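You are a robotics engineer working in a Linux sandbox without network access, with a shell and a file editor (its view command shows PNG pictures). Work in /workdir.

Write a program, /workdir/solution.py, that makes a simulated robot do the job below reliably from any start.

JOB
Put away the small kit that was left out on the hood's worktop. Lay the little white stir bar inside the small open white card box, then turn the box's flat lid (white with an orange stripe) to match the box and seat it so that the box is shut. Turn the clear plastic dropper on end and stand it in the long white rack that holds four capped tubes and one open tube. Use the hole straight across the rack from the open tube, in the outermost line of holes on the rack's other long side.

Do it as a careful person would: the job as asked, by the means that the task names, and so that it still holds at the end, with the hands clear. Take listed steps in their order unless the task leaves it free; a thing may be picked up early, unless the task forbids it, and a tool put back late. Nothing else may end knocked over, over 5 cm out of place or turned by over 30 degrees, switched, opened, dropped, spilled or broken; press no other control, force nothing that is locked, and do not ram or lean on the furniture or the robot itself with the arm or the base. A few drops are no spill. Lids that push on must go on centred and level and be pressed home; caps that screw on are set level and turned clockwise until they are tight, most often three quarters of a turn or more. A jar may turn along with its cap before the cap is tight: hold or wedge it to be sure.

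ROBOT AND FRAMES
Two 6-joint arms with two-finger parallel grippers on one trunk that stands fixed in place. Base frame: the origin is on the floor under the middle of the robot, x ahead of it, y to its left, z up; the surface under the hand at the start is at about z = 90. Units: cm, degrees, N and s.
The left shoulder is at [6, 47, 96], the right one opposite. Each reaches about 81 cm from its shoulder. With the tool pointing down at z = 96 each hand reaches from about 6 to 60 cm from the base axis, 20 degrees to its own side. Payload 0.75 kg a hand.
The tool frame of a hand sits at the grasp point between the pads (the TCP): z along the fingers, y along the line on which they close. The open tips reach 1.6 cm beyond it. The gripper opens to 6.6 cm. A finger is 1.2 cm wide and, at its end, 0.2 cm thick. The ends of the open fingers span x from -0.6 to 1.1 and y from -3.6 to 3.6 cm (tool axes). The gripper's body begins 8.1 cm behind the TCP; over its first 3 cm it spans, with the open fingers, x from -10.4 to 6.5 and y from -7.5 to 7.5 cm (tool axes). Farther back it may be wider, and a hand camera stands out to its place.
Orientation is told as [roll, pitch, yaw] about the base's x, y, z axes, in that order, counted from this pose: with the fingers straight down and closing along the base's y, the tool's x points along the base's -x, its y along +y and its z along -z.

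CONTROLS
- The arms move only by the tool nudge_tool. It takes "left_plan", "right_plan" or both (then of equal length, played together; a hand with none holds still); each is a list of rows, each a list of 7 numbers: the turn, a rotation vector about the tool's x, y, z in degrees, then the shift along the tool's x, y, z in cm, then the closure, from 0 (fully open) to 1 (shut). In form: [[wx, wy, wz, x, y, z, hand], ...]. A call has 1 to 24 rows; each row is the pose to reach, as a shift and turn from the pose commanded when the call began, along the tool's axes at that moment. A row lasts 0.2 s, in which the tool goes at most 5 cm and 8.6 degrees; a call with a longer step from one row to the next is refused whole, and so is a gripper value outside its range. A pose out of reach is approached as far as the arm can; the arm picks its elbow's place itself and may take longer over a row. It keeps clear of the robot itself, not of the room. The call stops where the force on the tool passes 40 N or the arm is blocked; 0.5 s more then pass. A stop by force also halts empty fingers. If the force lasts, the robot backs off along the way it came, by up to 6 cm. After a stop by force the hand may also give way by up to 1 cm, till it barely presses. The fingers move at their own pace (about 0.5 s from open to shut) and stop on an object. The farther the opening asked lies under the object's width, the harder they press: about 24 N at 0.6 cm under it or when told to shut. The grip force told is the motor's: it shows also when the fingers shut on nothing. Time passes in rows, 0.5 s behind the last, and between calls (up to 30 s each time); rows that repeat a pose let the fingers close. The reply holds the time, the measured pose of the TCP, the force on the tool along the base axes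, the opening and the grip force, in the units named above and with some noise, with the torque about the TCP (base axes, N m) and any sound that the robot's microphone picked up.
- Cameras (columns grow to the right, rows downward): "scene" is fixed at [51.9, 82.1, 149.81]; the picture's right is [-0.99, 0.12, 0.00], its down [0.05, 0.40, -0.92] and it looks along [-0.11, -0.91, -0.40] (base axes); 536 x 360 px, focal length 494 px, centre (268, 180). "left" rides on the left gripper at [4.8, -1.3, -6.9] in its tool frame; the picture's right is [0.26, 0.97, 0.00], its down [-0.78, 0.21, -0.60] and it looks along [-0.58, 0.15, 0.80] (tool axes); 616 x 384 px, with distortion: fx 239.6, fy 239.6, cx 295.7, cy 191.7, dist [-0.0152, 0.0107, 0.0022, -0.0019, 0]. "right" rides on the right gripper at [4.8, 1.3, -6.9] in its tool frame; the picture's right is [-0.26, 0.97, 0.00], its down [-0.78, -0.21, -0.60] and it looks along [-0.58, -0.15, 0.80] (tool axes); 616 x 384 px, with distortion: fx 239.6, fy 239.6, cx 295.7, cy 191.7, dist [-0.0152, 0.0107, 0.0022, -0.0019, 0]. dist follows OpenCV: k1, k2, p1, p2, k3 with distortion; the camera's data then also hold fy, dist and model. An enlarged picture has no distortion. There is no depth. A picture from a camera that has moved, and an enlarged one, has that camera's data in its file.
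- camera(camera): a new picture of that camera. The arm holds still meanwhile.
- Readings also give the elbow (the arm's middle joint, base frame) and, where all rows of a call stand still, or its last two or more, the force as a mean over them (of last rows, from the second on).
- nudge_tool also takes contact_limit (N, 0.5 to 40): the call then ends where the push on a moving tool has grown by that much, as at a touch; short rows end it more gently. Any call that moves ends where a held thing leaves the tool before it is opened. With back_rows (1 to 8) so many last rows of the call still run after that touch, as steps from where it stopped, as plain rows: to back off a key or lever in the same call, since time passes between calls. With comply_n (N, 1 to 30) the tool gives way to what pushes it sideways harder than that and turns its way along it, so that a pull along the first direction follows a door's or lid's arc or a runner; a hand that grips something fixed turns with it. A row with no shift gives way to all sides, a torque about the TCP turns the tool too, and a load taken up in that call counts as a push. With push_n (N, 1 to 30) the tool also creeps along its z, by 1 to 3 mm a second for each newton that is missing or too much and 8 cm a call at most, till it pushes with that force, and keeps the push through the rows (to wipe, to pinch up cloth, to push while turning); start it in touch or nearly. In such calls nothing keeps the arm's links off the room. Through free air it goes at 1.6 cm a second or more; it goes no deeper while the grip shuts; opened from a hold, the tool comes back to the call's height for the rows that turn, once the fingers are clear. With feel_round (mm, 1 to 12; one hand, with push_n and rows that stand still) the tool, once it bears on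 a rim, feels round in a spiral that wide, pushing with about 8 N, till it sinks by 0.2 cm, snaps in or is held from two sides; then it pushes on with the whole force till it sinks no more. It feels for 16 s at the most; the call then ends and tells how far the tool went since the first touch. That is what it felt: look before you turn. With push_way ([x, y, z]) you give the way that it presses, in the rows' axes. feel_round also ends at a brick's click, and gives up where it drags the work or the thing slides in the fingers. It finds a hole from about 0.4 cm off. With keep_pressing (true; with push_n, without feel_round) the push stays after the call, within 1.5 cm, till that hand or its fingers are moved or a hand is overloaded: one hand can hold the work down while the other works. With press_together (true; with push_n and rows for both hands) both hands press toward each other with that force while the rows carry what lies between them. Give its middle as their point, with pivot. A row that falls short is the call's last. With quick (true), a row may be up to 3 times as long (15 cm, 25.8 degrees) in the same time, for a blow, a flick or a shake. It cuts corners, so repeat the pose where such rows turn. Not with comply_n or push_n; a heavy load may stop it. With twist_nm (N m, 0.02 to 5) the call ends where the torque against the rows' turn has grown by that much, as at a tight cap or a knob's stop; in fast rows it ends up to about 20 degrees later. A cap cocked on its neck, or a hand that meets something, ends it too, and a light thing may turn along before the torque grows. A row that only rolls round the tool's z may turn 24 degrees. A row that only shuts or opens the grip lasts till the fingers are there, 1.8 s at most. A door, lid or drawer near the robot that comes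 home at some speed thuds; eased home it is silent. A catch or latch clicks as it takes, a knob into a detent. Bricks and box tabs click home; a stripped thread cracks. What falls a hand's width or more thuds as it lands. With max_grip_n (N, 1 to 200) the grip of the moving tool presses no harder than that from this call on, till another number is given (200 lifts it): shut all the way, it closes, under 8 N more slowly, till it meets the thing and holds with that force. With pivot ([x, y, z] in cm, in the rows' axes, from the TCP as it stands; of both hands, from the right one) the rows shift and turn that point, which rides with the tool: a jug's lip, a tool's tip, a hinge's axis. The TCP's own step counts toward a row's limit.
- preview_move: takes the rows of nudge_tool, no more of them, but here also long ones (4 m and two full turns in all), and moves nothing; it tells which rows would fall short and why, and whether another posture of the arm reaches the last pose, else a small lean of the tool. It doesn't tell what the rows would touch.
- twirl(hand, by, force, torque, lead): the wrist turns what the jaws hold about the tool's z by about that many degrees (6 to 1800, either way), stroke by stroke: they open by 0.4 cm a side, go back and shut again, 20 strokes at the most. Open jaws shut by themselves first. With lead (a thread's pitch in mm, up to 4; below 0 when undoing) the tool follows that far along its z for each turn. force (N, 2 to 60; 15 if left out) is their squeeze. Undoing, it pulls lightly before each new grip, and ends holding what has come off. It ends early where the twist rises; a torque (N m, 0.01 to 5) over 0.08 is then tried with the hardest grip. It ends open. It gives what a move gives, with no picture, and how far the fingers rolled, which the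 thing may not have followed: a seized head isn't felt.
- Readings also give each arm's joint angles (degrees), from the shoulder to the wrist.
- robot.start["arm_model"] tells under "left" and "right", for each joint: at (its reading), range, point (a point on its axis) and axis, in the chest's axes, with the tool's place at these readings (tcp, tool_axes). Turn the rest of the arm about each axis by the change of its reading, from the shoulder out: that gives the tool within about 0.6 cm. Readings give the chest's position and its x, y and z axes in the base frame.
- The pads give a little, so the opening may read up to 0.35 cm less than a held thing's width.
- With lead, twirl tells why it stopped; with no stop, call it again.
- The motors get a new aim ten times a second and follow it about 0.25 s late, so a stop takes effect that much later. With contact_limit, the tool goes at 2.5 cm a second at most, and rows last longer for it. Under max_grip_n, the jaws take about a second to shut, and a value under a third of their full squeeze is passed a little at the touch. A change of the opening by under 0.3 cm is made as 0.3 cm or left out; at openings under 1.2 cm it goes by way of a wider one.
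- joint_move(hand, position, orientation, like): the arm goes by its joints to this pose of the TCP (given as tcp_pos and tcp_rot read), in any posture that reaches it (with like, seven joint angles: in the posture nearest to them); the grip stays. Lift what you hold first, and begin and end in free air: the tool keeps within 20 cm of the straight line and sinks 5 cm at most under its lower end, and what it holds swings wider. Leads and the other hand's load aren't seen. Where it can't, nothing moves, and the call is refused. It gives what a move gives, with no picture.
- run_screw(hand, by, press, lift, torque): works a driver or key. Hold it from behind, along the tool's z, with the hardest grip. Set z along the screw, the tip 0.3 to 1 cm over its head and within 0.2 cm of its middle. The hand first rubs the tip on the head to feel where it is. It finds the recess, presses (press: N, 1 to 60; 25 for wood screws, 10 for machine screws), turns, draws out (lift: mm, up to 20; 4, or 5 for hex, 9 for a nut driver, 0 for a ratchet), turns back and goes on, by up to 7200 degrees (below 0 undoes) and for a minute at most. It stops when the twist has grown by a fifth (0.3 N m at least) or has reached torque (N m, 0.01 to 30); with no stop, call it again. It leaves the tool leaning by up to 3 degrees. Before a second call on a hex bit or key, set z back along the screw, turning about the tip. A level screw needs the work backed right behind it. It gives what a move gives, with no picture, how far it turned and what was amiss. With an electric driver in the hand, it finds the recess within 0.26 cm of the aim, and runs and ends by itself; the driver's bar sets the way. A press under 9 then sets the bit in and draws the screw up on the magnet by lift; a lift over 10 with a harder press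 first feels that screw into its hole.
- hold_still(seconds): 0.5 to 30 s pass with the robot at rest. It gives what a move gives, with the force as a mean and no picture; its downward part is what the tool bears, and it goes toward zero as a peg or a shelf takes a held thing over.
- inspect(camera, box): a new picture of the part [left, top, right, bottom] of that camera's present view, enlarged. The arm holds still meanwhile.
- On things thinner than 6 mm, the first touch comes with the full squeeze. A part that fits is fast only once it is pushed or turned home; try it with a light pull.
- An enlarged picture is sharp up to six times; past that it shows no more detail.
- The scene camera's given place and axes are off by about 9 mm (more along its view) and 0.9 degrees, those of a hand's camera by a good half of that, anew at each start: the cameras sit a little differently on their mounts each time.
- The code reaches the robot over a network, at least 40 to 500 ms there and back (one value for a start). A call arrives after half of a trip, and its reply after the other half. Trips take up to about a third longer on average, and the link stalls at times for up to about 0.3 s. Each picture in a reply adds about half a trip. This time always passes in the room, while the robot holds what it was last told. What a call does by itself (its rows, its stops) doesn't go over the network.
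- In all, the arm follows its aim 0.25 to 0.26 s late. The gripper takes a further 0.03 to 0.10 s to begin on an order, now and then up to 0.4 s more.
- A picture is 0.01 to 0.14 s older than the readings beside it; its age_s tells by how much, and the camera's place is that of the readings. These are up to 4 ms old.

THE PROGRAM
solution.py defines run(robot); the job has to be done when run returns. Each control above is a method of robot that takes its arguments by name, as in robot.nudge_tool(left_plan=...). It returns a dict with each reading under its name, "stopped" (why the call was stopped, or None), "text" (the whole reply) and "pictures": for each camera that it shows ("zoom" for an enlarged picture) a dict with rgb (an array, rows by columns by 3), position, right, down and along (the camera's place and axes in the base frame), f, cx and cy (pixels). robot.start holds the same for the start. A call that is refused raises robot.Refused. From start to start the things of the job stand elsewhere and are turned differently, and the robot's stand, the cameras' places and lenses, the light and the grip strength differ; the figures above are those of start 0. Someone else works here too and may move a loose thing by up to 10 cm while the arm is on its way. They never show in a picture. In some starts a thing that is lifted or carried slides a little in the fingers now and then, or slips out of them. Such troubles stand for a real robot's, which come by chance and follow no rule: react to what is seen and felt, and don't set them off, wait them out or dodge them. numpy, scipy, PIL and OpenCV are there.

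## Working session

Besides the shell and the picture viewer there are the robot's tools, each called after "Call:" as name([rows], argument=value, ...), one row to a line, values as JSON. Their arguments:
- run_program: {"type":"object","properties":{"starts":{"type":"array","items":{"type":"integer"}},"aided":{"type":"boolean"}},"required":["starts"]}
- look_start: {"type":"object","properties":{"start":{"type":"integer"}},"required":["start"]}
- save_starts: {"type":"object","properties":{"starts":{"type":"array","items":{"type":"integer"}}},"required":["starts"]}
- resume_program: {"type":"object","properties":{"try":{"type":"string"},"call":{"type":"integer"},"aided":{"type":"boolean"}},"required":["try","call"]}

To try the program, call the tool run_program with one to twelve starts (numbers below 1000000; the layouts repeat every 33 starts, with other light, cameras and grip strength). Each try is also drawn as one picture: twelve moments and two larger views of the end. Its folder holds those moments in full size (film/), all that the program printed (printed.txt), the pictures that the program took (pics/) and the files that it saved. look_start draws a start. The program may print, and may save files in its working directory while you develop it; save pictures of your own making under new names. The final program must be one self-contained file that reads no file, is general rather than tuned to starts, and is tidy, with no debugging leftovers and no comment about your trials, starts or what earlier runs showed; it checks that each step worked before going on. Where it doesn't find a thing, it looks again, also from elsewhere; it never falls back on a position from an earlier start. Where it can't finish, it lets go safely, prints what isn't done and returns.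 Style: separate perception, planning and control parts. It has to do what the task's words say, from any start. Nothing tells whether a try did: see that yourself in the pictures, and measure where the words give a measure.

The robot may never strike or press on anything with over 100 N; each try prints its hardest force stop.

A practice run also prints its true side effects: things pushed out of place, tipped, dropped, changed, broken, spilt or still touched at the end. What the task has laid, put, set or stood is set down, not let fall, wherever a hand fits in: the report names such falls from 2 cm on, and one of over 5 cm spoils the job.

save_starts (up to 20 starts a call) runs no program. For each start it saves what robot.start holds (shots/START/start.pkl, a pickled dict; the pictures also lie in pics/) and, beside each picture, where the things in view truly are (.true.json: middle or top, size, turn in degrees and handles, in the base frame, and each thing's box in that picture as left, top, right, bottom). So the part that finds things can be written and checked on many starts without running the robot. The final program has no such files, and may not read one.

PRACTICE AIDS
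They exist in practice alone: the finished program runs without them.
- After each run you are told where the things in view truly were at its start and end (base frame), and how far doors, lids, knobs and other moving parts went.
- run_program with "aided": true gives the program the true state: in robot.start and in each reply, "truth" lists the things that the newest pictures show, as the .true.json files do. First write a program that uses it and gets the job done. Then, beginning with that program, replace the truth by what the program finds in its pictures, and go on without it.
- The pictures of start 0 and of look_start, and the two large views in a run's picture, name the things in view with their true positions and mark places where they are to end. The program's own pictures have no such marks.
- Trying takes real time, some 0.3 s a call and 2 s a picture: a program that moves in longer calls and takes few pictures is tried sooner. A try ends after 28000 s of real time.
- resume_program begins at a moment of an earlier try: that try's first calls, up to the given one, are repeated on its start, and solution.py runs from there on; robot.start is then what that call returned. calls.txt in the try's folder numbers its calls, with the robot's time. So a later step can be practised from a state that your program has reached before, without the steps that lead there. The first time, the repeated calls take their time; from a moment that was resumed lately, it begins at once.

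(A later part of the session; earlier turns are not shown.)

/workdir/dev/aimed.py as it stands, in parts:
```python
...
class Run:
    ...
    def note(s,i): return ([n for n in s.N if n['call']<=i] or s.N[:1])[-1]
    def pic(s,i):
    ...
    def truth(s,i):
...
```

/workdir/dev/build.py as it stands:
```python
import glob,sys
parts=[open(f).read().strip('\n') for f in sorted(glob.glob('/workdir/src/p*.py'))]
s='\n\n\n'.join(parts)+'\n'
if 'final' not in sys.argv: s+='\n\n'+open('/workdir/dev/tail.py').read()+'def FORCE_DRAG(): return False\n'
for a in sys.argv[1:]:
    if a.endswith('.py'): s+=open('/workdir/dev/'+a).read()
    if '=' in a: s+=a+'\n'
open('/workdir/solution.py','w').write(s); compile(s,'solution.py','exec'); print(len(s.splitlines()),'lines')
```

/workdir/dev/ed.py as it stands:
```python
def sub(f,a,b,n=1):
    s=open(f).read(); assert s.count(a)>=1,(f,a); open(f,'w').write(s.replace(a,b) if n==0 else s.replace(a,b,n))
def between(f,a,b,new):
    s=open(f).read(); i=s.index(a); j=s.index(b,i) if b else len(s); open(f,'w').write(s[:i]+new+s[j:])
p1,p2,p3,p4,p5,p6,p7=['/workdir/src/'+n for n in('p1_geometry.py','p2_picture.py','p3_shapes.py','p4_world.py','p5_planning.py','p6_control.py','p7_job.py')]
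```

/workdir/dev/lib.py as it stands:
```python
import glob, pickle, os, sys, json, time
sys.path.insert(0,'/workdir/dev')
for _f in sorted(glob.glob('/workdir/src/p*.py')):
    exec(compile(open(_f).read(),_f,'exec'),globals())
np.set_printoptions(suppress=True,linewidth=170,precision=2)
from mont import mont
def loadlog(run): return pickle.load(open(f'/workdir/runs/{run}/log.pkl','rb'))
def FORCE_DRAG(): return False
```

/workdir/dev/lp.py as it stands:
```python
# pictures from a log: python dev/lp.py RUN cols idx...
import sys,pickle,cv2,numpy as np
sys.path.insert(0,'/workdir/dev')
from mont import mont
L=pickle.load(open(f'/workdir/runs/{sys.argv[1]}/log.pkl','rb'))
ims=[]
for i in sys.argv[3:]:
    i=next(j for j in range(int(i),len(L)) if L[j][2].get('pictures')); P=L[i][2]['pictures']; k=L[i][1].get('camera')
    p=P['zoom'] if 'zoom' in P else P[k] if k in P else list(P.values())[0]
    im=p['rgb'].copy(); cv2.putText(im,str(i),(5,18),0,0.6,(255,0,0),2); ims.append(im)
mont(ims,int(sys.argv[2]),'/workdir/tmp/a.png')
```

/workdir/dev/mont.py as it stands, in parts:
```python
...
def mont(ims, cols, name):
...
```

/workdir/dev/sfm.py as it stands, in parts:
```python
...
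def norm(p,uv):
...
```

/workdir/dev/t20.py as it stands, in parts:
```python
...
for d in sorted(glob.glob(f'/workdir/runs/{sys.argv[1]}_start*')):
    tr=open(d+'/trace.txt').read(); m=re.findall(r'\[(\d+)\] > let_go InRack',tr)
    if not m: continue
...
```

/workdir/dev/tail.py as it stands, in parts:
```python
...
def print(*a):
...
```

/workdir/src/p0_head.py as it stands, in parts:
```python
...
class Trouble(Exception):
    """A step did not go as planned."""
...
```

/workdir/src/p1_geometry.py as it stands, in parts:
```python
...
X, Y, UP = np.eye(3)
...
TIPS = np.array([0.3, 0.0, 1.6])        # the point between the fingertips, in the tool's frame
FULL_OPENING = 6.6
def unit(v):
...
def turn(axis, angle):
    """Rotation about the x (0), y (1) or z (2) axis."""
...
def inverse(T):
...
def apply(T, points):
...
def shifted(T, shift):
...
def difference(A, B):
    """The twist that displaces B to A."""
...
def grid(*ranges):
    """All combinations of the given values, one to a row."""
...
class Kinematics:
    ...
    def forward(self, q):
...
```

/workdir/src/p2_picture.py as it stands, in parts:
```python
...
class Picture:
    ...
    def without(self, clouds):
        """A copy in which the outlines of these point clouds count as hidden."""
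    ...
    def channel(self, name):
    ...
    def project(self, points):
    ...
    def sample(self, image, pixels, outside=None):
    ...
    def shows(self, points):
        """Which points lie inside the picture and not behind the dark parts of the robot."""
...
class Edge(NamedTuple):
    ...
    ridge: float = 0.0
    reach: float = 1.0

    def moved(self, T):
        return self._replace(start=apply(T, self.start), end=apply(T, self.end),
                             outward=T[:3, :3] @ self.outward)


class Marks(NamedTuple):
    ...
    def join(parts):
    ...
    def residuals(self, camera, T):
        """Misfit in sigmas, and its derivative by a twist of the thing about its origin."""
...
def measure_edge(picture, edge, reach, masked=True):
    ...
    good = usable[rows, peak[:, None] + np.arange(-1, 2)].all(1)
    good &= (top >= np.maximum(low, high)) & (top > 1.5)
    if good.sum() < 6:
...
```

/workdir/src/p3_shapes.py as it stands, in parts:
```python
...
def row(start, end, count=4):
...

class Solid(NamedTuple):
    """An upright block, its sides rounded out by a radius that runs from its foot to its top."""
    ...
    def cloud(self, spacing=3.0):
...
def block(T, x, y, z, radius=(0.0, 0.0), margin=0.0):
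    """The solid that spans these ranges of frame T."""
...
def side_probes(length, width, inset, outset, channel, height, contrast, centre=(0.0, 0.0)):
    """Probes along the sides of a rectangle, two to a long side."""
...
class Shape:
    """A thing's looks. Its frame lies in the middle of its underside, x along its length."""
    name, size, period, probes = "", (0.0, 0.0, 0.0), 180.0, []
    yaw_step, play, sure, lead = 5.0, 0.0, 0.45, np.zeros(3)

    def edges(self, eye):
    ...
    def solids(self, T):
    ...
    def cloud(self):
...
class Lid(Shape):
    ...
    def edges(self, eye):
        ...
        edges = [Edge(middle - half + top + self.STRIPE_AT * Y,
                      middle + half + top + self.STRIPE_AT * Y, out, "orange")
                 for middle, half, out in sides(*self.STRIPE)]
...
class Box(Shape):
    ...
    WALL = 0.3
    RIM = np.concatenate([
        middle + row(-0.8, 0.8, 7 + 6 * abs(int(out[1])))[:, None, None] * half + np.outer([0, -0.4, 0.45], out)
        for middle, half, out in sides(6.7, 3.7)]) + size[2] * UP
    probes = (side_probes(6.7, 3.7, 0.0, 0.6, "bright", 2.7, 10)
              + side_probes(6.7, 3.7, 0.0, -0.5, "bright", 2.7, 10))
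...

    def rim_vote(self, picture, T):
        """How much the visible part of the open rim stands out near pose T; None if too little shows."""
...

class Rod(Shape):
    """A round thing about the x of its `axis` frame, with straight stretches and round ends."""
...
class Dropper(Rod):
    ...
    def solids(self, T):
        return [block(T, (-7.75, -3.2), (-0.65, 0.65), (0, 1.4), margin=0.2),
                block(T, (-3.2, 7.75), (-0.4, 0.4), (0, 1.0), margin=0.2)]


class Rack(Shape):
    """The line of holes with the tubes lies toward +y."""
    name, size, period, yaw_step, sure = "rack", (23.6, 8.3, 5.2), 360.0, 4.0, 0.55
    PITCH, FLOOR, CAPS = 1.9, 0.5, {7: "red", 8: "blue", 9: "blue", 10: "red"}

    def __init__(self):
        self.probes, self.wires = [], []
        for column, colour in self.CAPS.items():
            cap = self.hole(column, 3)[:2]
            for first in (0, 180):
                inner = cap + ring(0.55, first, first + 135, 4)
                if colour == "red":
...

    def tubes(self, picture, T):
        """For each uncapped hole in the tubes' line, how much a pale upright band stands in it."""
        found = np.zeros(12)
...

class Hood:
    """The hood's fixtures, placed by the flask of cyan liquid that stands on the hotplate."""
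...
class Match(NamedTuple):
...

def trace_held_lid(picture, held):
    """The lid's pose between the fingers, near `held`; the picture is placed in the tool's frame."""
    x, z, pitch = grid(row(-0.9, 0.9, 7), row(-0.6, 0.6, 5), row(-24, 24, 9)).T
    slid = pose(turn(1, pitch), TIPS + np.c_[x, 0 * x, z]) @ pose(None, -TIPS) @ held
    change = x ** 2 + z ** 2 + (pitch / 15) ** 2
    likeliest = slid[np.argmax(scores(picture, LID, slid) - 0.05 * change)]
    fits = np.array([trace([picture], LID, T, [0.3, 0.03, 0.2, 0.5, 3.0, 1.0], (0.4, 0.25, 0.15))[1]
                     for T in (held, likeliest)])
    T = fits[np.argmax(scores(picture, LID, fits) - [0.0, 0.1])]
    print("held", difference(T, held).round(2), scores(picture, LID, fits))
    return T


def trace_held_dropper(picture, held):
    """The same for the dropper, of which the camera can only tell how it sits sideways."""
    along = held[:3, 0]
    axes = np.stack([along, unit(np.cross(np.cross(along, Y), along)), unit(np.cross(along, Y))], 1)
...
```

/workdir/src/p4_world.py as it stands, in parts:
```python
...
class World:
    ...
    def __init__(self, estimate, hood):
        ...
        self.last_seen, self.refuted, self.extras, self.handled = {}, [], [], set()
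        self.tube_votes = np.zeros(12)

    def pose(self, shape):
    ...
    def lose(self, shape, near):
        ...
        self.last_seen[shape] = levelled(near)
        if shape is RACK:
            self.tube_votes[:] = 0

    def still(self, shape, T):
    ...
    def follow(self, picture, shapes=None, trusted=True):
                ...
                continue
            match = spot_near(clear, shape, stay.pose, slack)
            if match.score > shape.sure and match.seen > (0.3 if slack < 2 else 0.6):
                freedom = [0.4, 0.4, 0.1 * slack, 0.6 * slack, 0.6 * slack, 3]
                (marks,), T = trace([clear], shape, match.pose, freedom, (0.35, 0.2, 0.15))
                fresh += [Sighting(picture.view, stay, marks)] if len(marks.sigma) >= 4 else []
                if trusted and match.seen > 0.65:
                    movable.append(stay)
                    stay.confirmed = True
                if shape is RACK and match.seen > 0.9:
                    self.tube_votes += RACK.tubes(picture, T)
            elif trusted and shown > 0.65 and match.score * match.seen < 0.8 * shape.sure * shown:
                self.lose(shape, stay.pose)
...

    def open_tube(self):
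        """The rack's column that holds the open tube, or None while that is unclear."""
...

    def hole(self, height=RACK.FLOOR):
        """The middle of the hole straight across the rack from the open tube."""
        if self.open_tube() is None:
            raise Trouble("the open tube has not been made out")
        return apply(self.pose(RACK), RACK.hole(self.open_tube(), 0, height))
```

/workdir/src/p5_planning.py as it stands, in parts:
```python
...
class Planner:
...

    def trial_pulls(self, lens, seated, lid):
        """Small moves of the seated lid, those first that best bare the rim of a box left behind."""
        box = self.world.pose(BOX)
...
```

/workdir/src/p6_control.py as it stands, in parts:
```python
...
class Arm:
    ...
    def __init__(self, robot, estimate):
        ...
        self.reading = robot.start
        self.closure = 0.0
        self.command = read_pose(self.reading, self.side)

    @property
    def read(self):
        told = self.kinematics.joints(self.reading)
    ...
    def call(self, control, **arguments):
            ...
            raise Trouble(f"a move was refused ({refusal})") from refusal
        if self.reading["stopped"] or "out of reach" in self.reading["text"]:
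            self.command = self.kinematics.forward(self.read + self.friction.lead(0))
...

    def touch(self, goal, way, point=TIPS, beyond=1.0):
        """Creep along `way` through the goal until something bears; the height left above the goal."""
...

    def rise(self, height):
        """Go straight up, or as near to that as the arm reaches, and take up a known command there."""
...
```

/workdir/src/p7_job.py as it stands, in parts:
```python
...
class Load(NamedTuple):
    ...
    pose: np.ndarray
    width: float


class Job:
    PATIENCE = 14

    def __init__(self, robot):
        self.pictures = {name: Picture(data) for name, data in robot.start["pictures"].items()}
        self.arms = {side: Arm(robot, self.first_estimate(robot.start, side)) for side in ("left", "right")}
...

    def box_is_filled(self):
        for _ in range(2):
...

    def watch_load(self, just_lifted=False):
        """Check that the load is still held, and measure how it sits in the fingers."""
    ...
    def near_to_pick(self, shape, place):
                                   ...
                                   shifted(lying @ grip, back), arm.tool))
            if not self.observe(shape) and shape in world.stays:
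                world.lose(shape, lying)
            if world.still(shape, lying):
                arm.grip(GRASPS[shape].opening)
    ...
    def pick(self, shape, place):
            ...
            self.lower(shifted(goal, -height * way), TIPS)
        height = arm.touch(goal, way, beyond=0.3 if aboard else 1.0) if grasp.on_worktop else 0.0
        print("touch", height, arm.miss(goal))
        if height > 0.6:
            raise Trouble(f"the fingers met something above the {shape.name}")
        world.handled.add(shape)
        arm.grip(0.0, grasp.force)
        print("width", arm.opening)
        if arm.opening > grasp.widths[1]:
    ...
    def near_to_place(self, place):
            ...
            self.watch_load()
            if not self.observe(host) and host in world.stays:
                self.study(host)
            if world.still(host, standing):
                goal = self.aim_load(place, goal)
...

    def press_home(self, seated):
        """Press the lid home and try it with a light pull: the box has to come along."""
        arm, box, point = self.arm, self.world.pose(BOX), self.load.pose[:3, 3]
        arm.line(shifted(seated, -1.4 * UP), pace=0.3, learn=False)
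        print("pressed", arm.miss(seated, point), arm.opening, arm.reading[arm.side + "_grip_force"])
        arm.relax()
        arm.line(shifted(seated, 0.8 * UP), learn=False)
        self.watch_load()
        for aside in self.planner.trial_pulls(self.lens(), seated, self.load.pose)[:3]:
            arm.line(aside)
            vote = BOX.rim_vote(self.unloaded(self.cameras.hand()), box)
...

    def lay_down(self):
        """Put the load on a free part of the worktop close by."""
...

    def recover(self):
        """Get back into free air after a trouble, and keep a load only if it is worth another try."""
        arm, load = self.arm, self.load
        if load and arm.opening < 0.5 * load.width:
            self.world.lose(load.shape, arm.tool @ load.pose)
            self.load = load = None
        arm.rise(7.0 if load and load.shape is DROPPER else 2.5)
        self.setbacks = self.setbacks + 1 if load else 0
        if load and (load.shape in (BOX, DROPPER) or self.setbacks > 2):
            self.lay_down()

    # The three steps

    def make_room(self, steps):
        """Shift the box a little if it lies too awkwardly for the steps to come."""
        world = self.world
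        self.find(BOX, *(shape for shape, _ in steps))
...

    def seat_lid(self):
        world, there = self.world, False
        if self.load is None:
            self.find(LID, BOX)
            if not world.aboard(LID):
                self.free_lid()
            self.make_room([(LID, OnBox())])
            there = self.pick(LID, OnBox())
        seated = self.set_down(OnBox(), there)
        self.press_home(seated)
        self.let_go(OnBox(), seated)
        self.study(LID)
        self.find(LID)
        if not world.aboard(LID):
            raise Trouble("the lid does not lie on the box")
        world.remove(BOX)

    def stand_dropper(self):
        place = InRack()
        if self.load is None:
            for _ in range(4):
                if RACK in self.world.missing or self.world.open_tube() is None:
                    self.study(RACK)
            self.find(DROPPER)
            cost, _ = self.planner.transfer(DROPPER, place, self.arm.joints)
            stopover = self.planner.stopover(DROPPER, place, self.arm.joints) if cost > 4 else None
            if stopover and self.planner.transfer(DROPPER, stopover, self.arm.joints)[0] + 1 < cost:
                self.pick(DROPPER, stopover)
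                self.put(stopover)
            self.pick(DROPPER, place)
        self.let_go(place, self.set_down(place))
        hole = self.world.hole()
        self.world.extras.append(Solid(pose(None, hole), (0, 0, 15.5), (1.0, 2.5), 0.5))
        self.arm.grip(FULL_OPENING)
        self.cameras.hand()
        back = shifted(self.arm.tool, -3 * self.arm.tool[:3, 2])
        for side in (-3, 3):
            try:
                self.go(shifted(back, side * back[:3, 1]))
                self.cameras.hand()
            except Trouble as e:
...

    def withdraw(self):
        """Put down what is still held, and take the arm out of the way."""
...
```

View /workdir/tmp/a.png

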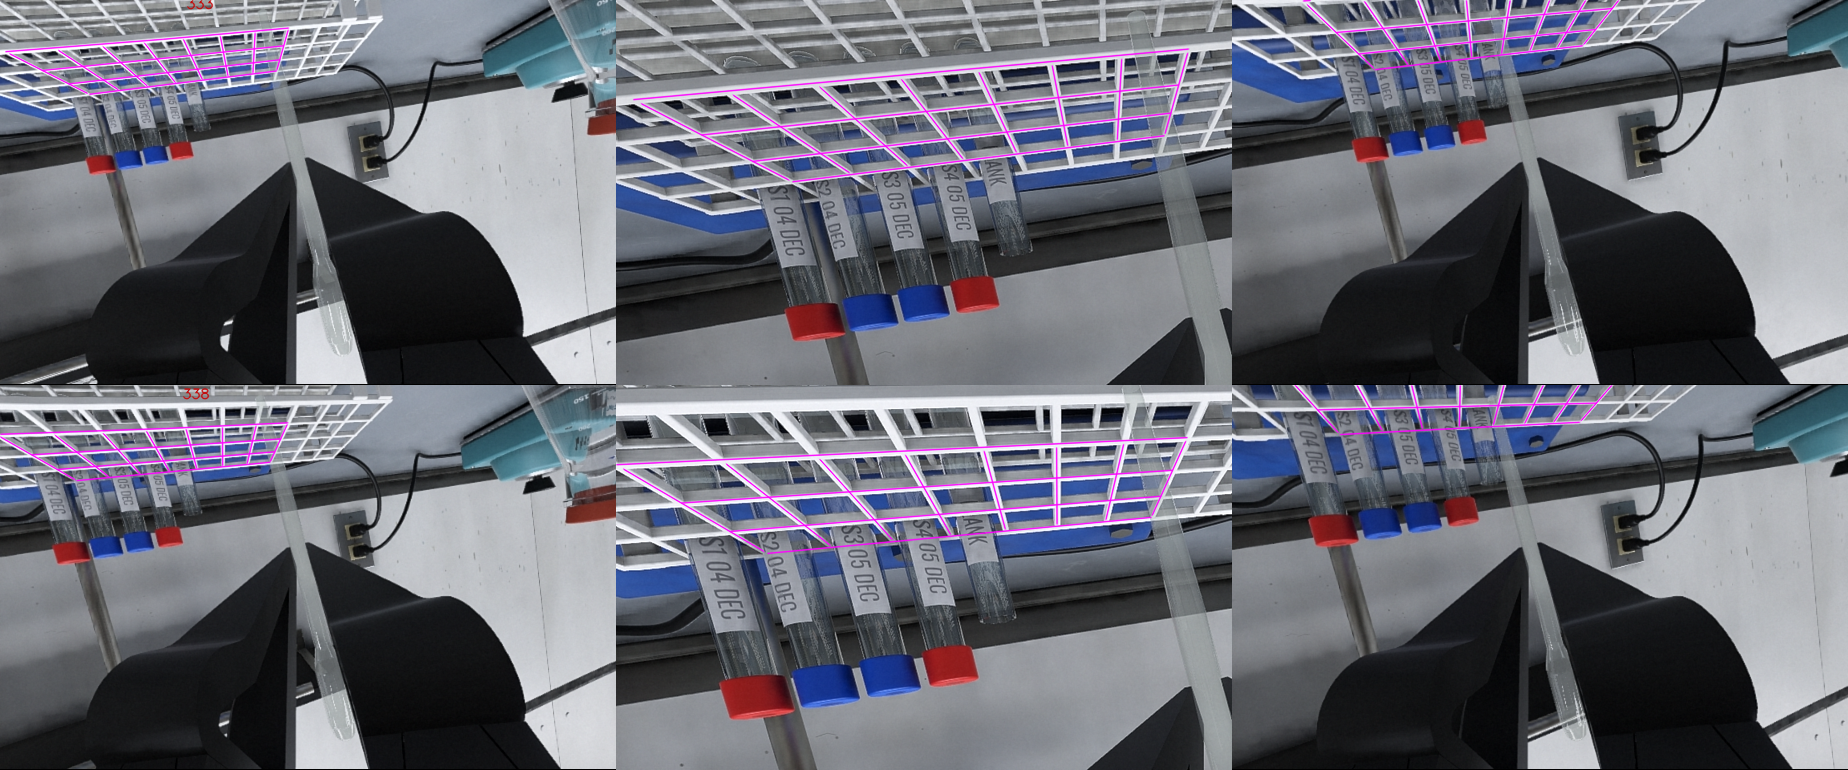

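```bash
cd /workdir; cat > dev/t33.py <<'E'
# true in-hand changes while carrying
from aimed import *
import re
NM={'lid':'box lid','stir bar':'stir bar','dropper':'dropper','box':'indicator paper box'}
for d in sorted(glob.glob('/workdir/runs/0'+sys.argv[1]+'_start*')):
    run=d.split('/')[-1]
    try: R=Run(run)
    except Exception: continue
    if not R.truth(len(R.L)): continue
    ev=[(int(m[1]),m[2]) for m in re.finditer(r'\[(\d+)\] (> pick \S+(?: bar)?|width|above|Trying)',R.trace)]
    name=None; out=[]
    for (i,e),(j,e2) in zip(ev,ev[1:]):
        if e.startswith('> pick'): name=e[7:]
        if e=='width':
            rel=[]
            for c in range(i+1,j+1):
                r=R.L[c][2]
                if R.side+'_tcp_pos' not in r: continue
                t=R.truth(c)[NM[name]]; T=read_pose(r,R.side)
                R.est.errors=R.note(j)['errors']; T=R.kin.forward(R.est.true_joints(R.kin.solve(T)))
                off=np.array(R.truth(i-1)[NM[name]]['centre'])-apply(R.note(i-1)['stays'][name],[0,0,{'lid':.15,'stir bar':.5,'dropper':.6,'box':1.35}[name]]) if name in R.note(i-1)['stays'] else 0
                rel.append((c,apply(inverse(T),np.array(t['centre'])-off),r[R.side+'_width']))
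            if len(rel)>1:
                ch=np.array([x[1]-rel[0][1] for x in rel]); k=np.linalg.norm(ch,axis=1)
                if k.max()>0.45 or e2=='Trying': out.append(f"{name}[{i}-{j}] {e2} "+' '.join(f"{x[0]}:{c.round(1)}" for x,c,a,b in zip(rel,ch,k,np.r_[0,k]) if abs(a-b)>0.25))
    if out: print(run,*out,sep='\n   ')
E
dev/x t33.py '1[89]'; dev/x t33.py 27
```

```text
018_start0
   lid[95-99] Trying 99:[-0.5  0.9  4.2]
018_start25
   dropper[234-258] above 238:[ 0.1 -0.3  0.1]
018_start3
   lid[90-94] Trying 94:[ 4.1 13.1  8.1]
018_start5
   dropper[151-177] above 155:[ 0.1 -0.4 -0.2]
018_start9
   dropper[188-214] above 192:[ 0.  -0.3  0. ]
019_start13
   dropper[178-201] above 181:[ 0.2 -0.2 -0.1]
019_start15
   dropper[140-148] above 143:[-0.1  0.2  0.1]
019_start19
   lid[85-92] Trying 92:[-0.4  0.1  1.9]
019_start21
   lid[95-98] Trying 98:[-0.4 -0.5  3.8]
019_start22
   lid[127-131] Trying 131:[-1.8  0.8  5. ]
027_start21
   lid[104-109] Trying 107:[ 0.2 -0.1  0.1] 109:[-3.   1.1  4.8]
   lid[135-147] Trying 147:[1.1 0.1 1.3]
   dropper[249-271] above 252:[ 0.3 -0.1  0. ]
027_start26
   dropper[168-187] above 171:[ 0.6 -0.5  0.5]
027_start27
   lid[96-104] Trying 104:[0.6 0.4 1.3]
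027_start29
   stir bar[50-93] above 75:[-0.  -0.   0.2] 80:[-0.1 -0.1  0.2]
027_start30
   stir bar[51-73] above 56:[-0.   0.1  0.4]
   dropper[246-269] above 249:[0.3 0.1 0. ]
027_start32
   dropper[137-160] above 140:[ 0.1 -0.2 -0. ] 143:[-0.2 -0.   0.1]
```

```bash
cd /workdir; cat > /tmp/t.py <<'E'
from aimed import *
import re
ims=[]
for s in (0,19,22,27,30,32):
    R=Run(f'027_start{s}'); i0=int(re.findall(r'\[(\d+)\] > let_go InRack',R.trace)[-1])
    idx=[i for i in range(i0,len(R.L)) if R.L[i][0]=='camera']
    for i in [idx[0]]+idx[-2:]:
        im=R.pic(i).rgb.astype(np.uint8).copy(); cv2.putText(im,f'{s}:{i}',(5,18),0,0.6,(255,0,0),2); ims.append(im)
mont(ims[:12],3,'/workdir/tmp/a.png')
E
dev/x /tmp/t.py
```

```text
(no output)
```

View /workdir/tmp/a.png

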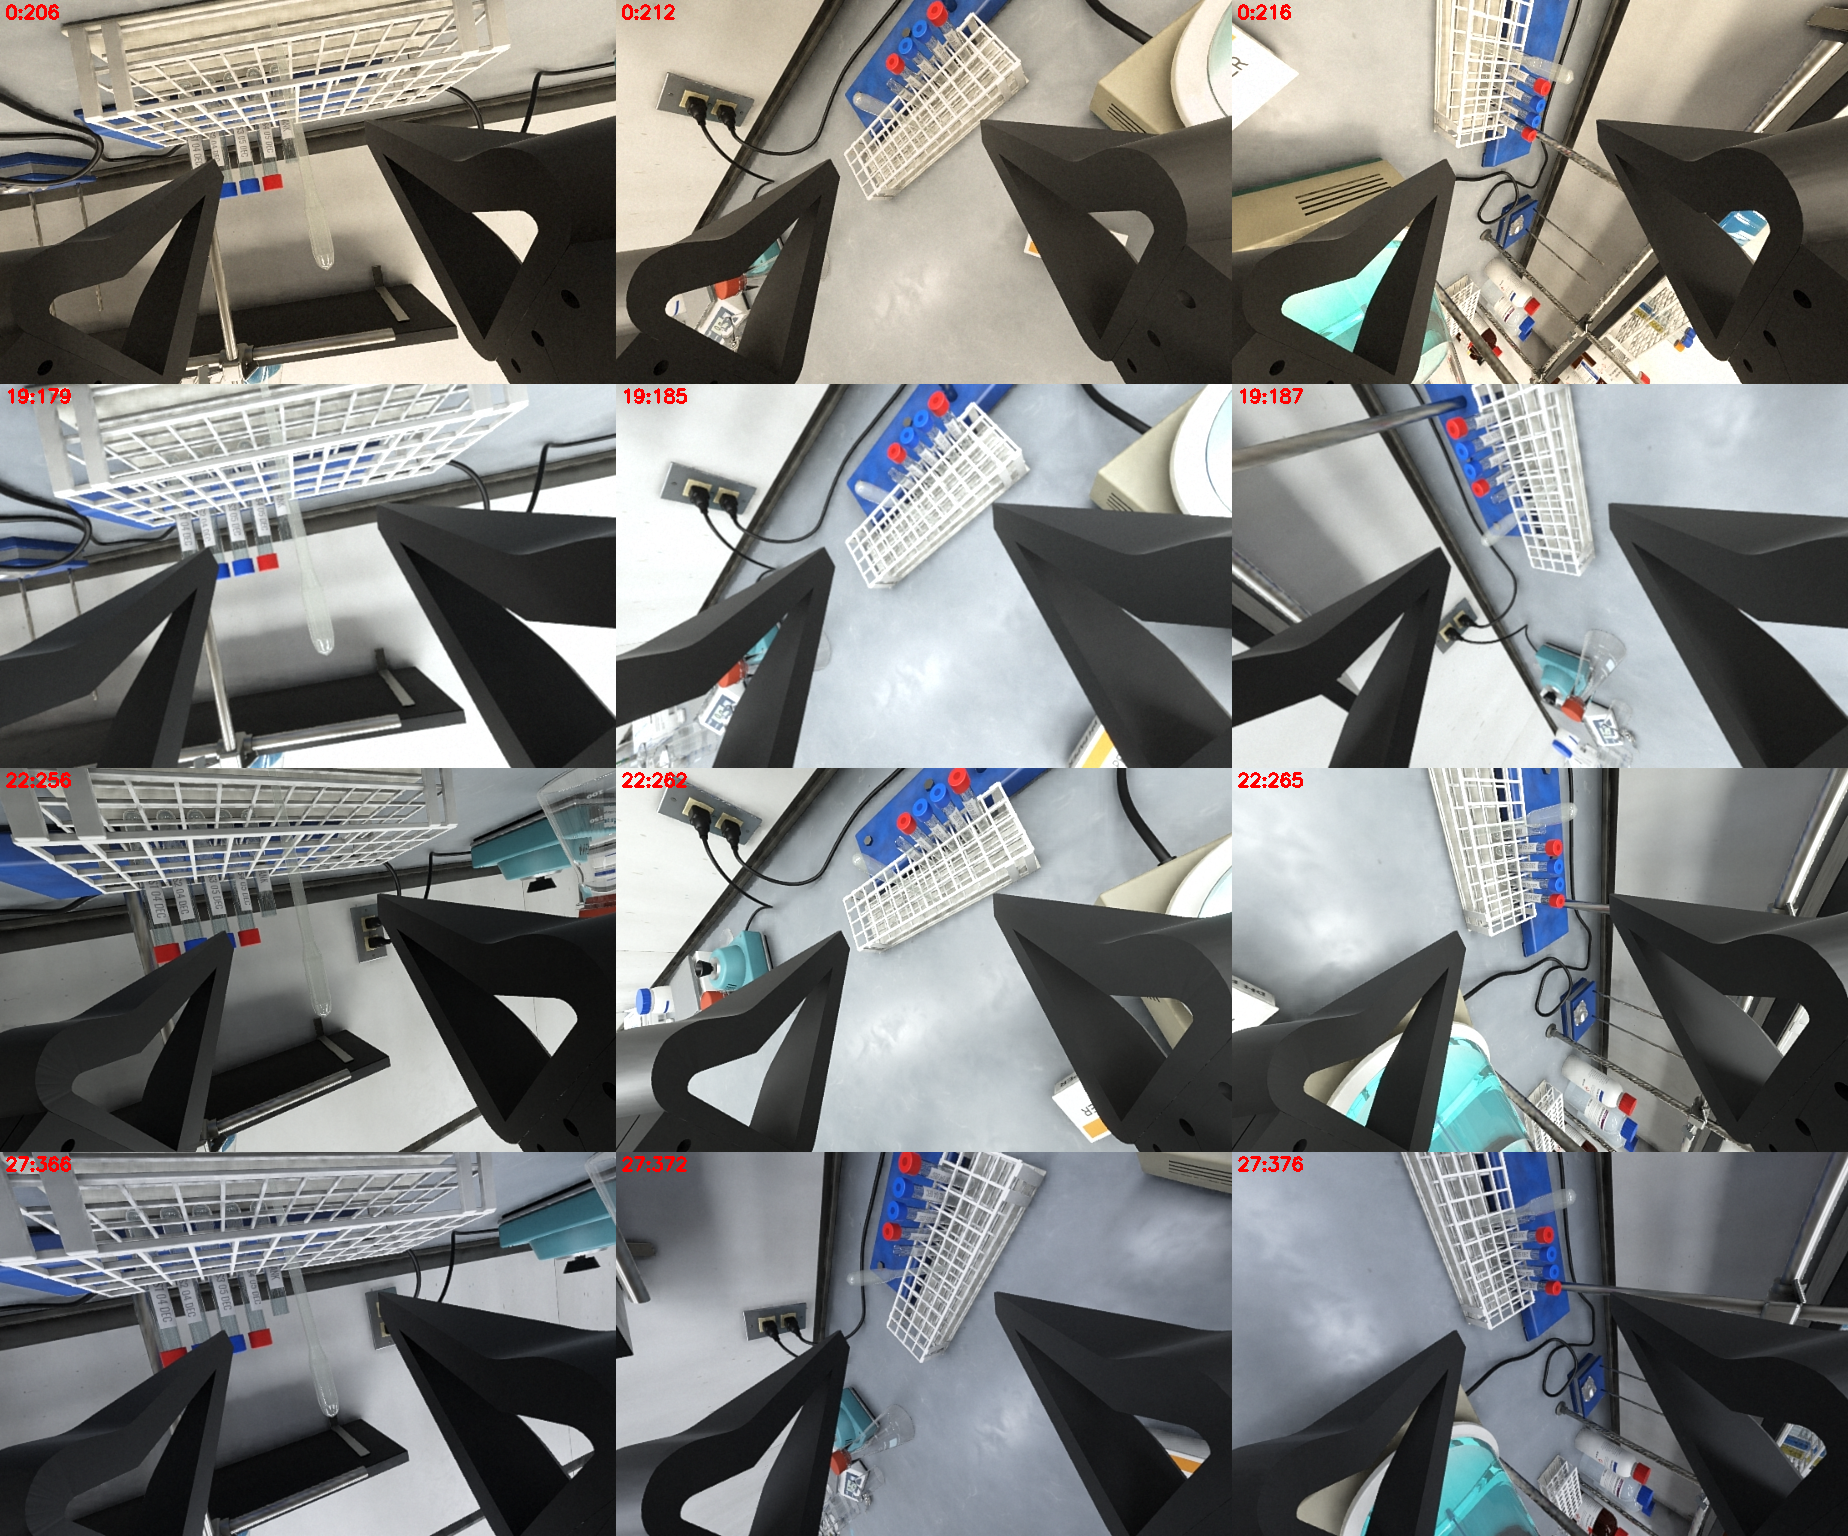

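```bash
cd /workdir; cat > dev/t34.py <<'E'
from aimed import *
import re
def standing(p,hole):
    lean=grid(row(-0.14,0.14,15),row(-0.14,0.14,15),[1])
    out=[]
    axis=unit(lean)[:,None]
    res=[]
    for foot in grid([-0.4,0,0.4],[-0.4,0,0.4],[0]):
        ok=(abs(foot[:2]+4.7*lean[:,:2])<0.75).all(1)
        line=hole+foot+axis[ok]*row(11.8,14.6,6)[:,None]
        across=unit(np.cross(axis[ok],p.eye-line))
        pts=line[:,:,None]+np.array([-0.9,-0.4,0.4,0.9])[:,None]*across[:,:,None]
        v=p.sample(p.channel('pale'),p.project(pts)); sh=p.shows(pts).all(-1)
        step=np.minimum(v[...,1]-v[...,0],v[...,2]-v[...,3])
        res.append(np.where(sh,step/(abs(step)+10),0).mean(1))
    return np.concatenate(res).max()
if __name__=='__main__':
  for d in sorted(glob.glob('/workdir/runs/019*')+glob.glob('/workdir/runs/027*')):
    run=d.split('/')[-1]; R=Run(run); m=re.findall(r'\[(\d+)\] > let_go InRack',R.trace)
    if not m: continue
    i0=int(m[-1]); T=R.note(i0)['stays']['rack']; hole=apply(T,RACK.hole(6,0,0.5))
    if run=='027_start27': hole=hole
    pos=[i for i in range(i0,len(R.L)) if R.L[i][0]=='camera']; neg=[int(x) for x in re.findall(r'\[(\d+)\]   observe rack True',R.trace)[:2]]
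    neg=neg+[i-1 for i in neg if R.L[i][0]=='inspect']
    def f(i):
        p=R.pic(i); R.est.errors=R.note(i0)['errors']; R.est.aim(p); return '%.2f'%standing(p,hole)
    print(run,'pos',*[f(i) for i in pos],'  neg',*[f(i) for i in neg])
E
dev/x t34.py
```

```text
019_start12 pos 0.61 0.33 0.41 0.75 0.75   neg 0.15 0.05 0.28 0.12
019_start13 pos 0.50 0.20 0.50 0.95 0.93   neg 0.29 0.81 0.12 0.80
019_start15 pos 0.64 0.32 0.50 0.95 0.85   neg 0.40 0.15 0.54 0.05
019_start17 pos 0.69 0.63 0.76 0.79 0.90   neg 0.35 0.84 0.33 0.74
019_start18 pos 0.42 0.26 0.26 0.95 0.66   neg 0.08 0.18 0.16 0.20
019_start20 pos 0.64 0.22 0.60 0.90 0.76   neg 0.66 0.23 0.66 0.30
019_start23 pos 0.55 0.56 0.76 0.85 0.95   neg 0.23 0.77 0.25 0.63
019_start8 pos 0.55 0.11 0.54 0.39 0.67   neg 0.04 0.30 0.02 0.19
027_start0 pos 0.67 0.26 0.68 0.92 0.84   neg 0.86 0.77 0.87 0.89
027_start19 pos 0.54 0.28 0.53 0.91 0.85   neg 0.75 0.24 0.87 0.29
027_start21 pos 0.13 0.40 0.19 0.52 0.50   neg 0.40 0.09 0.61 0.03
027_start22 pos 0.24 0.26 0.18 0.55 0.92   neg 0.16 0.06 0.31 0.06
027_start24 pos 0.29 0.22 0.21 0.92 0.90   neg 0.82 0.45 0.81 0.57
027_start26 pos 0.70 0.37 0.67 0.95 0.88   neg 0.60 0.72 0.67 0.81
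027_start27 pos 0.47 0.16 0.30 0.72 0.92   neg 0.37 0.12 0.22 0.08
027_start29 pos 0.36 0.51 0.25 0.82 0.81   neg 0.14 0.06 0.10 0.06
027_start3 pos 0.61 0.12 0.61 0.86 0.93   neg 0.35 0.78 0.24 0.83
027_start30 pos 0.29 0.27 0.36 0.82 0.75   neg 0.25 0.24 0.05 0.06
027_start31 pos 0.43 0.16 0.38 0.93 0.69   neg 0.06 0.16 0.07 0.24
027_start32 pos 0.02 0.02 0.09 0.14 0.37   neg 0.62 0.50 0.47
```

```bash
cd /workdir; sed -i 's/R.est.aim(p); return/R.est.aim(p); p=p.without([s.cloud() for s in [Solid(T,(23.6,8.3,5.2)),block(T,(0.2,10),(2.1,3.6),(0,10.6))]]); return/' dev/t34.py; dev/x t34.py
```

```text
019_start12 pos 0.61 0.33 0.41 0.51 0.75   neg 0.05 0.05 0.09 0.12
019_start13 pos 0.50 0.20 0.50 0.30 0.16   neg 0.00 0.11 0.00 0.15
019_start15 pos 0.64 0.32 0.50 0.30 0.73   neg 0.09 0.07 0.08 0.08
019_start17 pos 0.69 0.63 0.76 0.54 0.27   neg 0.05 0.00 0.05 0.00
019_start18 pos 0.42 0.26 0.26 0.29 0.66   neg 0.08 0.12 0.16 0.11
019_start20 pos 0.64 0.22 0.60 0.76 0.76   neg 0.00 0.04 0.00 0.09
019_start23 pos 0.55 0.56 0.76 0.55 0.29   neg 0.08 0.11 0.04 0.14
019_start8 pos 0.55 0.11 0.54 0.21 0.67   neg 0.00 0.10 0.00 0.10
027_start0 pos 0.67 0.26 0.68 0.78 0.44   neg 0.12 0.10 0.15 0.07
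027_start19 pos 0.54 0.28 0.53 0.79 0.85   neg 0.06 0.08 0.08 0.08
027_start21 pos 0.13 0.40 0.19 0.52 0.50   neg 0.08 0.04 0.09 0.06
027_start22 pos 0.24 0.26 0.18 0.25 0.29   neg 0.07 0.06 0.08 0.04
027_start24 pos 0.29 0.22 0.21 0.16 0.30   neg 0.11 0.07 0.14 0.06
027_start26 pos 0.70 0.37 0.67 0.30 0.77   neg 0.06 0.10 0.07 0.15
027_start27 pos 0.47 0.16 0.30 0.72 0.28   neg 0.11 0.12 0.09 0.08
027_start29 pos 0.36 0.51 0.25 0.82 0.81   neg 0.08 0.06 0.09 0.06
027_start3 pos 0.61 0.12 0.61 0.29 0.16   neg 0.10 0.00 0.09 0.00
027_start30 pos 0.29 0.27 0.36 0.58 0.75   neg 0.10 0.14 0.08 0.12
027_start31 pos 0.43 0.16 0.38 0.29 0.69   neg 0.00 0.08 0.00 0.07
027_start32 pos 0.02 0.02 0.08 0.00 0.00   neg 0.10 0.15 0.10
```

```bash
cd /workdir; cp -r src tmp/src_027; cat > /tmp/e.py <<'E'
from ed import *
# edges: least contrast
sub(p2,'''    reach: float = 1.0

    def moved''','''    reach: float = 1.0
    least: float = 1.5

    def moved''')
sub(p2,'(top > 1.5)','(top > edge.least)')
sub(p2,'''    @property
    def eye(self):''','''    def through(self, window):
        """A copy in which all outside the outline of this point cloud counts as hidden."""
        other = copy.copy(self)
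        other.free = self.free - self.without([window]).free
        return other

    @property
    def eye(self):''')
sub(p3,'''self.STRIPE_AT * Y, out, "orange")''','''self.STRIPE_AT * Y, out, "orange", least=12)''')
# box
between(p3,'    RIM = np.concatenate([','    probes = (side_probes(6.7','')
between(p3,'    def rim_vote(','class Rod(','''    def holds_bar(self, picture, T):
        """Whether a bright band like the stir bar shows on the floor of the box in pose T."""
        inside = picture.through(apply(T, grid([-3.1, 3.1], [-1.6, 1.6], [self.size[2]])))
        x, y, yaw = grid(row(-1.3, 1.3, 9), row(-1.2, 1.2, 21), np.arange(-60, 61, 7.5)).T
        poses = T @ pose(turn(2, yaw), np.c_[x, y, 0 * x + self.WALL]) @ BAR.axis
        points = apply(poses, grid(row(-1.2, 1.2, 5), [-0.75, -0.25, 0.25, 0.75], [0]))
        shade = np.log(picture.sample(picture.channel("bright"), picture.project(points)) + 20)
        return np.median(ridge(shade, inside.shows(points)), axis=1).max() > 0.15


''')
sub(p3,'''class Solid(NamedTuple):''','''def ridge(values, shown):
    """For each four values across a band, by how much both inner ones outdo their outer neighbours."""
    values, shown = values.reshape(len(values), -1, 4), shown.reshape(len(shown), -1, 4)
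    return np.where(shown.all(2), (values[..., 1:3] - values[..., [0, 3]]).min(2), 0.0)


class Solid(NamedTuple):''')
# dropper
sub(p3,'''                block(T, (-3.2, 7.75), (-0.4, 0.4), (0, 1.0), margin=0.2)]
''','''                block(T, (-3.2, 7.75), (-0.4, 0.4), (0, 1.0), margin=0.2)]

    def stands(self, picture, foot):
        """Whether the pale bulb shows over this point on a hole's floor, however the dropper leans."""
        options = grid([-0.4, 0, 0.4], [-0.4, 0, 0.4], row(-0.14, 0.14, 15), row(-0.14, 0.14, 15))
        options = options[(abs(options[:, :2] + 4.7 * options[:, 2:]) < 0.75).all(1)]
        tips = foot + np.pad(options[:, None, :2], [(0, 0), (0, 0), (0, 1)])
        axes = unit(np.c_[options[:, 2:], np.ones(len(options))])[:, None]
        bulbs = tips + axes * row(11.8, 14.6, 6)[:, None]
        across = unit(np.cross(axes, picture.eye - bulbs))
        points = bulbs[:, :, None] + np.array([[-0.9], [-0.4], [0.4], [0.9]]) * across[:, :, None]
        excess = ridge(picture.sample(picture.channel("pale"), picture.project(points)), picture.shows(points))
        return np.mean(excess / (abs(excess) + 10), axis=1).max() > 0.22
''')
# rack
sub(p3,'''    """The line of holes with the tubes lies toward +y."""
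    name, size, period, yaw_step, sure = "rack", (23.6, 8.3, 5.2), 360.0, 4.0, 0.55
    PITCH, FLOOR, CAPS = 1.9, 0.5, {7: "red", 8: "blue", 9: "blue", 10: "red"}
''','''    """Four lines of twelve holes. The five tubes stand side by side in the line toward +y."""
    name, size, period, yaw_step, sure, steep = "rack", (23.6, 8.3, 5.2), 360.0, 4.0, 0.55, 0.5
    PITCH, FLOOR = 1.9, 0.5
    OPEN_TUBE, CAPS = 6, {7: "red", 8: "blue", 9: "blue", 10: "red"}
''')
between(p3,'''
    def tubes(self''','class Hood','\n\n')
sub(p3,'''    """A thing's looks. Its frame lies in the middle of its underside, x along its length."""''','''    """A thing's looks. Its frame lies in the middle of its underside, x along its length.

    Views that fall on its top with a sine under `steep` may mistake one part of it for another.
    """''')
sub(p3,'yaw_step, play, sure, lead = 5.0, 0.0, 0.45, np.zeros(3)','yaw_step, play, sure, steep, lead = 5.0, 0.0, 0.45, 0.0, np.zeros(3)')
between(p3,'def trace_held_lid','def trace_held_dropper','''def trace_held_lid(picture, held):
    """The lid's pose between the fingers, near `held`; the picture is placed in the tool's frame."""
    x, z, pitch = grid(row(-0.9, 0.9, 7), row(-0.6, 0.6, 5), row(-24, 24, 9)).T
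    slid = pose(turn(1, pitch), TIPS + np.c_[x, 0 * x, z]) @ pose(None, -TIPS) @ held
    change = x ** 2 + z ** 2 + (pitch / 15) ** 2
    fits, support = [], []
    for start in [held, *slid[np.argsort(0.05 * change - scores(picture, LID, slid))[:4]]]:
        (marks,), T = trace([picture], LID, start, [0.3, 0.03, 0.2, 0.5, 3.0, 1.0], (0.4, 0.25, 0.15))
        misfit, _ = marks.residuals(picture.pose, T)
        support.append(np.sum(1 / (1 + (misfit / 2) ** 2)) + (start is held))
        fits.append(T)
    print("held", difference(fits[np.argmax(support)], held).round(2), np.array(support))
    return fits[np.argmax(support)]


''')
# world
sub(p4,'''        self.tube_votes = np.zeros(12)
''','')
sub(p4,'''        if shape is RACK:
            self.tube_votes[:] = 0
''','')
sub(p4,'''                if shape is RACK and match.seen > 0.9:
                    self.tube_votes += RACK.tubes(picture, T)
''','')
sub(p4,'''            match = spot_near(clear, shape, stay.pose, slack)
''','''            match = spot_near(clear, shape, stay.pose, slack)
            telling = trusted and unit(clear.eye - apply(stay.pose, shape.size[2] * UP))[2] > shape.steep
''')
sub(p4,'if trusted and match.seen > 0.65','if telling and match.seen > 0.65')
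sub(p4,'elif trusted and shown','elif telling and shown')
between(p4,'    def open_tube','',"""    def hole(self, height=RACK.FLOOR):
        \"\"\"The middle of the hole straight across the rack from the open tube.\"\"\"
        return apply(self.pose(RACK), RACK.hole(RACK.OPEN_TUBE, 0, height))
""")
between(p5,'\n    def trial_pulls','','')
# control
sub(p6,'''        self.closure = 0.0
''','''        self.closure, self.snapped = 0.0, False
''')
sub(p6,'''        if self.reading["stopped"] or''','''        self.snapped |= "snap" in str(self.reading.get("heard"))
        if self.reading["stopped"] or''')
between(p6,'    def touch(','    def rise(','''    def touch(self, goal, way, point=TIPS, lowest=-1.0):
        """Creep along `way` until something bears or the `lowest` height over the goal; the height."""
        height = np.inf
        for depth in np.arange(-0.25, 1.0, 0.25):
            self.line(shifted(goal, depth * way), pace=0.4, learn=False)
            before, height = height, -self.miss(goal, point)[2]
            if height < lowest or (depth > 0 and before - height < 0.08):
                break
        return height

''')
# job
between(p7,'    def box_is_filled','    def watch_load','''    def confirm(self, shape):
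        """See the thing from here or from a better place, or else count it as missing."""
        world = self.world
        for look in (self.observe, self.study):
            if shape in world.missing or look(shape):
                return
        if shape in world.stays:
            world.lose(shape, world.pose(shape))

    def box_is_filled(self):
        return any(self.study(BOX) and BOX.holds_bar(self.cameras.hand(), self.world.pose(BOX))
                   for _ in range(2))

    def dropper_stands(self):
        """Look for the dropper in its hole, from here and then from other places."""
        world = self.world
        self.find(RACK)
        hole = world.hole()
        world.extras = [Solid(pose(None, hole), (0, 0, DROPPER.size[0]), (1.0, 2.5), 0.5)]
        for look in range(4):
            if look:
                self.face(hole + grid([-3, 3], [-3, 3], [5, 15]), 18.0)
            picture = self.cameras.hand().without([solid.cloud() for solid in RACK.solids(world.pose(RACK))])
            if DROPPER.stands(picture, hole):
                return True
        return False

''')
sub(p7,'''            if not self.observe(shape) and shape in world.stays:
                world.lose(shape, lying)
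''','''            self.confirm(shape)
''')
sub(p7,'''            if not self.observe(host) and host in world.stays:
                self.study(host)
''','''            self.confirm(host)
''')
sub(p7,'''        height = arm.touch(goal, way, beyond=0.3 if aboard else 1.0) if grasp.on_worktop else 0.0
''','''        height = arm.touch(goal, way, lowest=0.1 if aboard else -1.0) if grasp.on_worktop else 0.0
''')
sub(p7,'''        world.handled.add(shape)
        arm.grip(0.0, grasp.force)
''','''        if aboard:
            arm.relax()
        world.handled.add(shape)
        arm.grip(0.0, grasp.force)
''')
between(p7,'    def press_home','    def lay_down','''    def press_home(self, seated):
        """Press the lid down on the box; it snaps as it takes hold."""
        arm = self.arm
        arm.line(shifted(seated, -1.4 * UP), pace=0.3, learn=False)
        print("pressed", arm.miss(seated, self.load.pose[:3, 3]), arm.snapped)
        arm.relax()
        if not arm.snapped:
            raise Trouble("the lid has not snapped home")

''')
sub(p7,'''    width: float

''','''    width: float

    def too_deep(self):
        """Whether the fingertips stand out so far under the lid that they would land on the box's rim."""
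        tips = np.r_[finger(self.width, -1), finger(self.width, 1)]
        return self.shape is LID and apply(inverse(self.pose), tips)[:, 2].min() < -0.45

''')
between(p7,'    def recover','    # The three steps','''    def recover(self):
        """Get back into free air after a trouble, and keep a load only if it is worth another try."""
        arm, load = self.arm, self.load
        if load and load.shape is LID and arm.snapped:
            return
        if load and arm.opening < 0.5 * load.width:
            self.world.lose(load.shape, arm.tool @ load.pose)
            self.load = load = None
        arm.rise(7.0 if load and load.shape is DROPPER else 2.5)
        self.setbacks = self.setbacks + 1 if load else 0
        if load:
            self.watch_load()
            if load.shape in (BOX, DROPPER) or self.load.too_deep() or self.setbacks > 2:
                self.lay_down()

''')
between(p7,'    def seat_lid','    def withdraw','''    def seat_lid(self):
        arm, world, place, there = self.arm, self.world, OnBox(), False
        if self.load is None and not arm.snapped:
            self.find(LID, BOX)
            if not world.aboard(LID):
                self.free_lid()
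            self.make_room([(LID, place)])
            there = self.pick(LID, place)
            if self.load.too_deep():
                raise Trouble("the lid sits too deep in the fingers")
        if not arm.snapped:
            self.press_home(self.set_down(place, there))
        if self.load:
            self.let_go(place, arm.tool)
        self.study(LID)
        self.find(LID)
        if not world.aboard(LID):
            arm.snapped = False
            raise Trouble("the lid does not lie on the box")
        world.remove(BOX)

    def stand_dropper(self):
        world, place = self.world, InRack()
        if self.load is None:
            if DROPPER in world.handled and DROPPER in world.missing and self.dropper_stands():
                return world.remove(DROPPER)
            self.find(DROPPER, RACK)
            world.extras = []
            cost, _ = self.planner.transfer(DROPPER, place, self.arm.joints)
            stopover = self.planner.stopover(DROPPER, place, self.arm.joints) if cost > 4 else None
            if stopover and self.planner.transfer(DROPPER, stopover, self.arm.joints)[0] + 1 < cost:
                self.pick(DROPPER, stopover)
                self.put(stopover)
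            self.pick(DROPPER, place)
        self.let_go(place, self.set_down(place))
        self.arm.grip(FULL_OPENING)
        if not self.dropper_stands():
            world.lose(DROPPER, self.arm.tool)
            raise Trouble("the dropper does not stand in its hole")

''')
E
dev/x /tmp/e.py; python dev/build.py; sed -n 1,400p runs/019_start6/trace.txt | grep -v travel | cut -c1-110 | head -60
```

```text
2391 lines
[1] > fold
[17]   world.put lid [43.39 -5.44 90.  ] -90.0
[17]   world.put rack [ 67.45 -15.07  90.  ] -90.0
[17]   world.put box [ 48.57 -15.08  90.  ] 100.0
[17]   world.put dropper [ 55.06 -12.44  90.  ] -87.6
[17]   world.put stir bar [ 36.53 -11.38  90.  ] 90.0
[17] > study rack
[20]   observe rack True missing []
[20] > study rack
[23]   observe rack True missing []
[23] > study dropper
[26]   observe dropper True missing []
[26] > study lid
[29]   observe lid True missing []
[29] > study box
[33]   observe box True missing []
[33] > pick stir bar InBox
[36]   world.lose stir bar
[36]   observe stir bar False missing ['stir bar']
[59]   world.lose lid
[59]   world.lose box
[59]   world.lose dropper
[65]   world.put box [ 48.24 -15.36  90.  ] 103.0
[65]   world.put dropper [ 53.62 -28.46  90.  ] 3.7
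[72]   world.lose box
[74]   world.put dropper [ 52.54 -28.22  90.  ] 1.08
[74]   world.put lid [ 49.44 -15.54  90.  ] -78.0
[74] Trying again: the box was not found.
[78]   world.lose lid
[90]   world.put dropper [ 51.41 -27.81  90.  ] 2.72
[90]   world.put lid [42.99 -5.01 90.  ] -84.0
[90]   world.put box [ 48.42 -15.24  90.  ] 103.0
[104]   world.put rack [ 68.2  -14.68  90.  ] -90.47
[104]   world.put dropper [ 50.31 -28.5   90.  ] 2.21
[109]   world.lose box
[111]   world.put stir bar [ 70.59 -35.07  90.  ] 7.0
[111] Trying again: the box was not found.
[117]   world.put box [ 48.06 -15.18  90.  ] 100.0
[117] > pick stir bar InBox
[117] Trying again: no grip takes the stir bar to its place.
[119] > pick stir bar InBox
[119] Trying again: no grip takes the stir bar to its place.
[121] > pick stir bar InBox
[121] Trying again: no grip takes the stir bar to its place.
[122] Traceback (most recent call last):
  File "solution.py", line 2146, in run
    try: _run(_L)
         ~~~~^^^^
  File "solution.py", line 2106, in run
    job.attempt(step)
    ~~~~~~~~~~~^^^^^^
  File "solution.py", line 2099, in attempt
    raise Trouble("it failed again and again")
<run_path>.Trouble: it failed again and again
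```

```bash
cd /workdir; cat > /tmp/e.py <<'E'
from ed import *
sub(p7,'''        self.study(LID)
        self.find(LID)
        if not world.aboard(LID):
            arm.snapped = False
            raise Trouble("the lid does not lie on the box")
''','')
E
dev/x /tmp/e.py; python dev/build.py; python dev/lp.py 019_start6 4 7 12 17 25 29 32 36 39 42 50 59 65
```

```text
2386 lines
```

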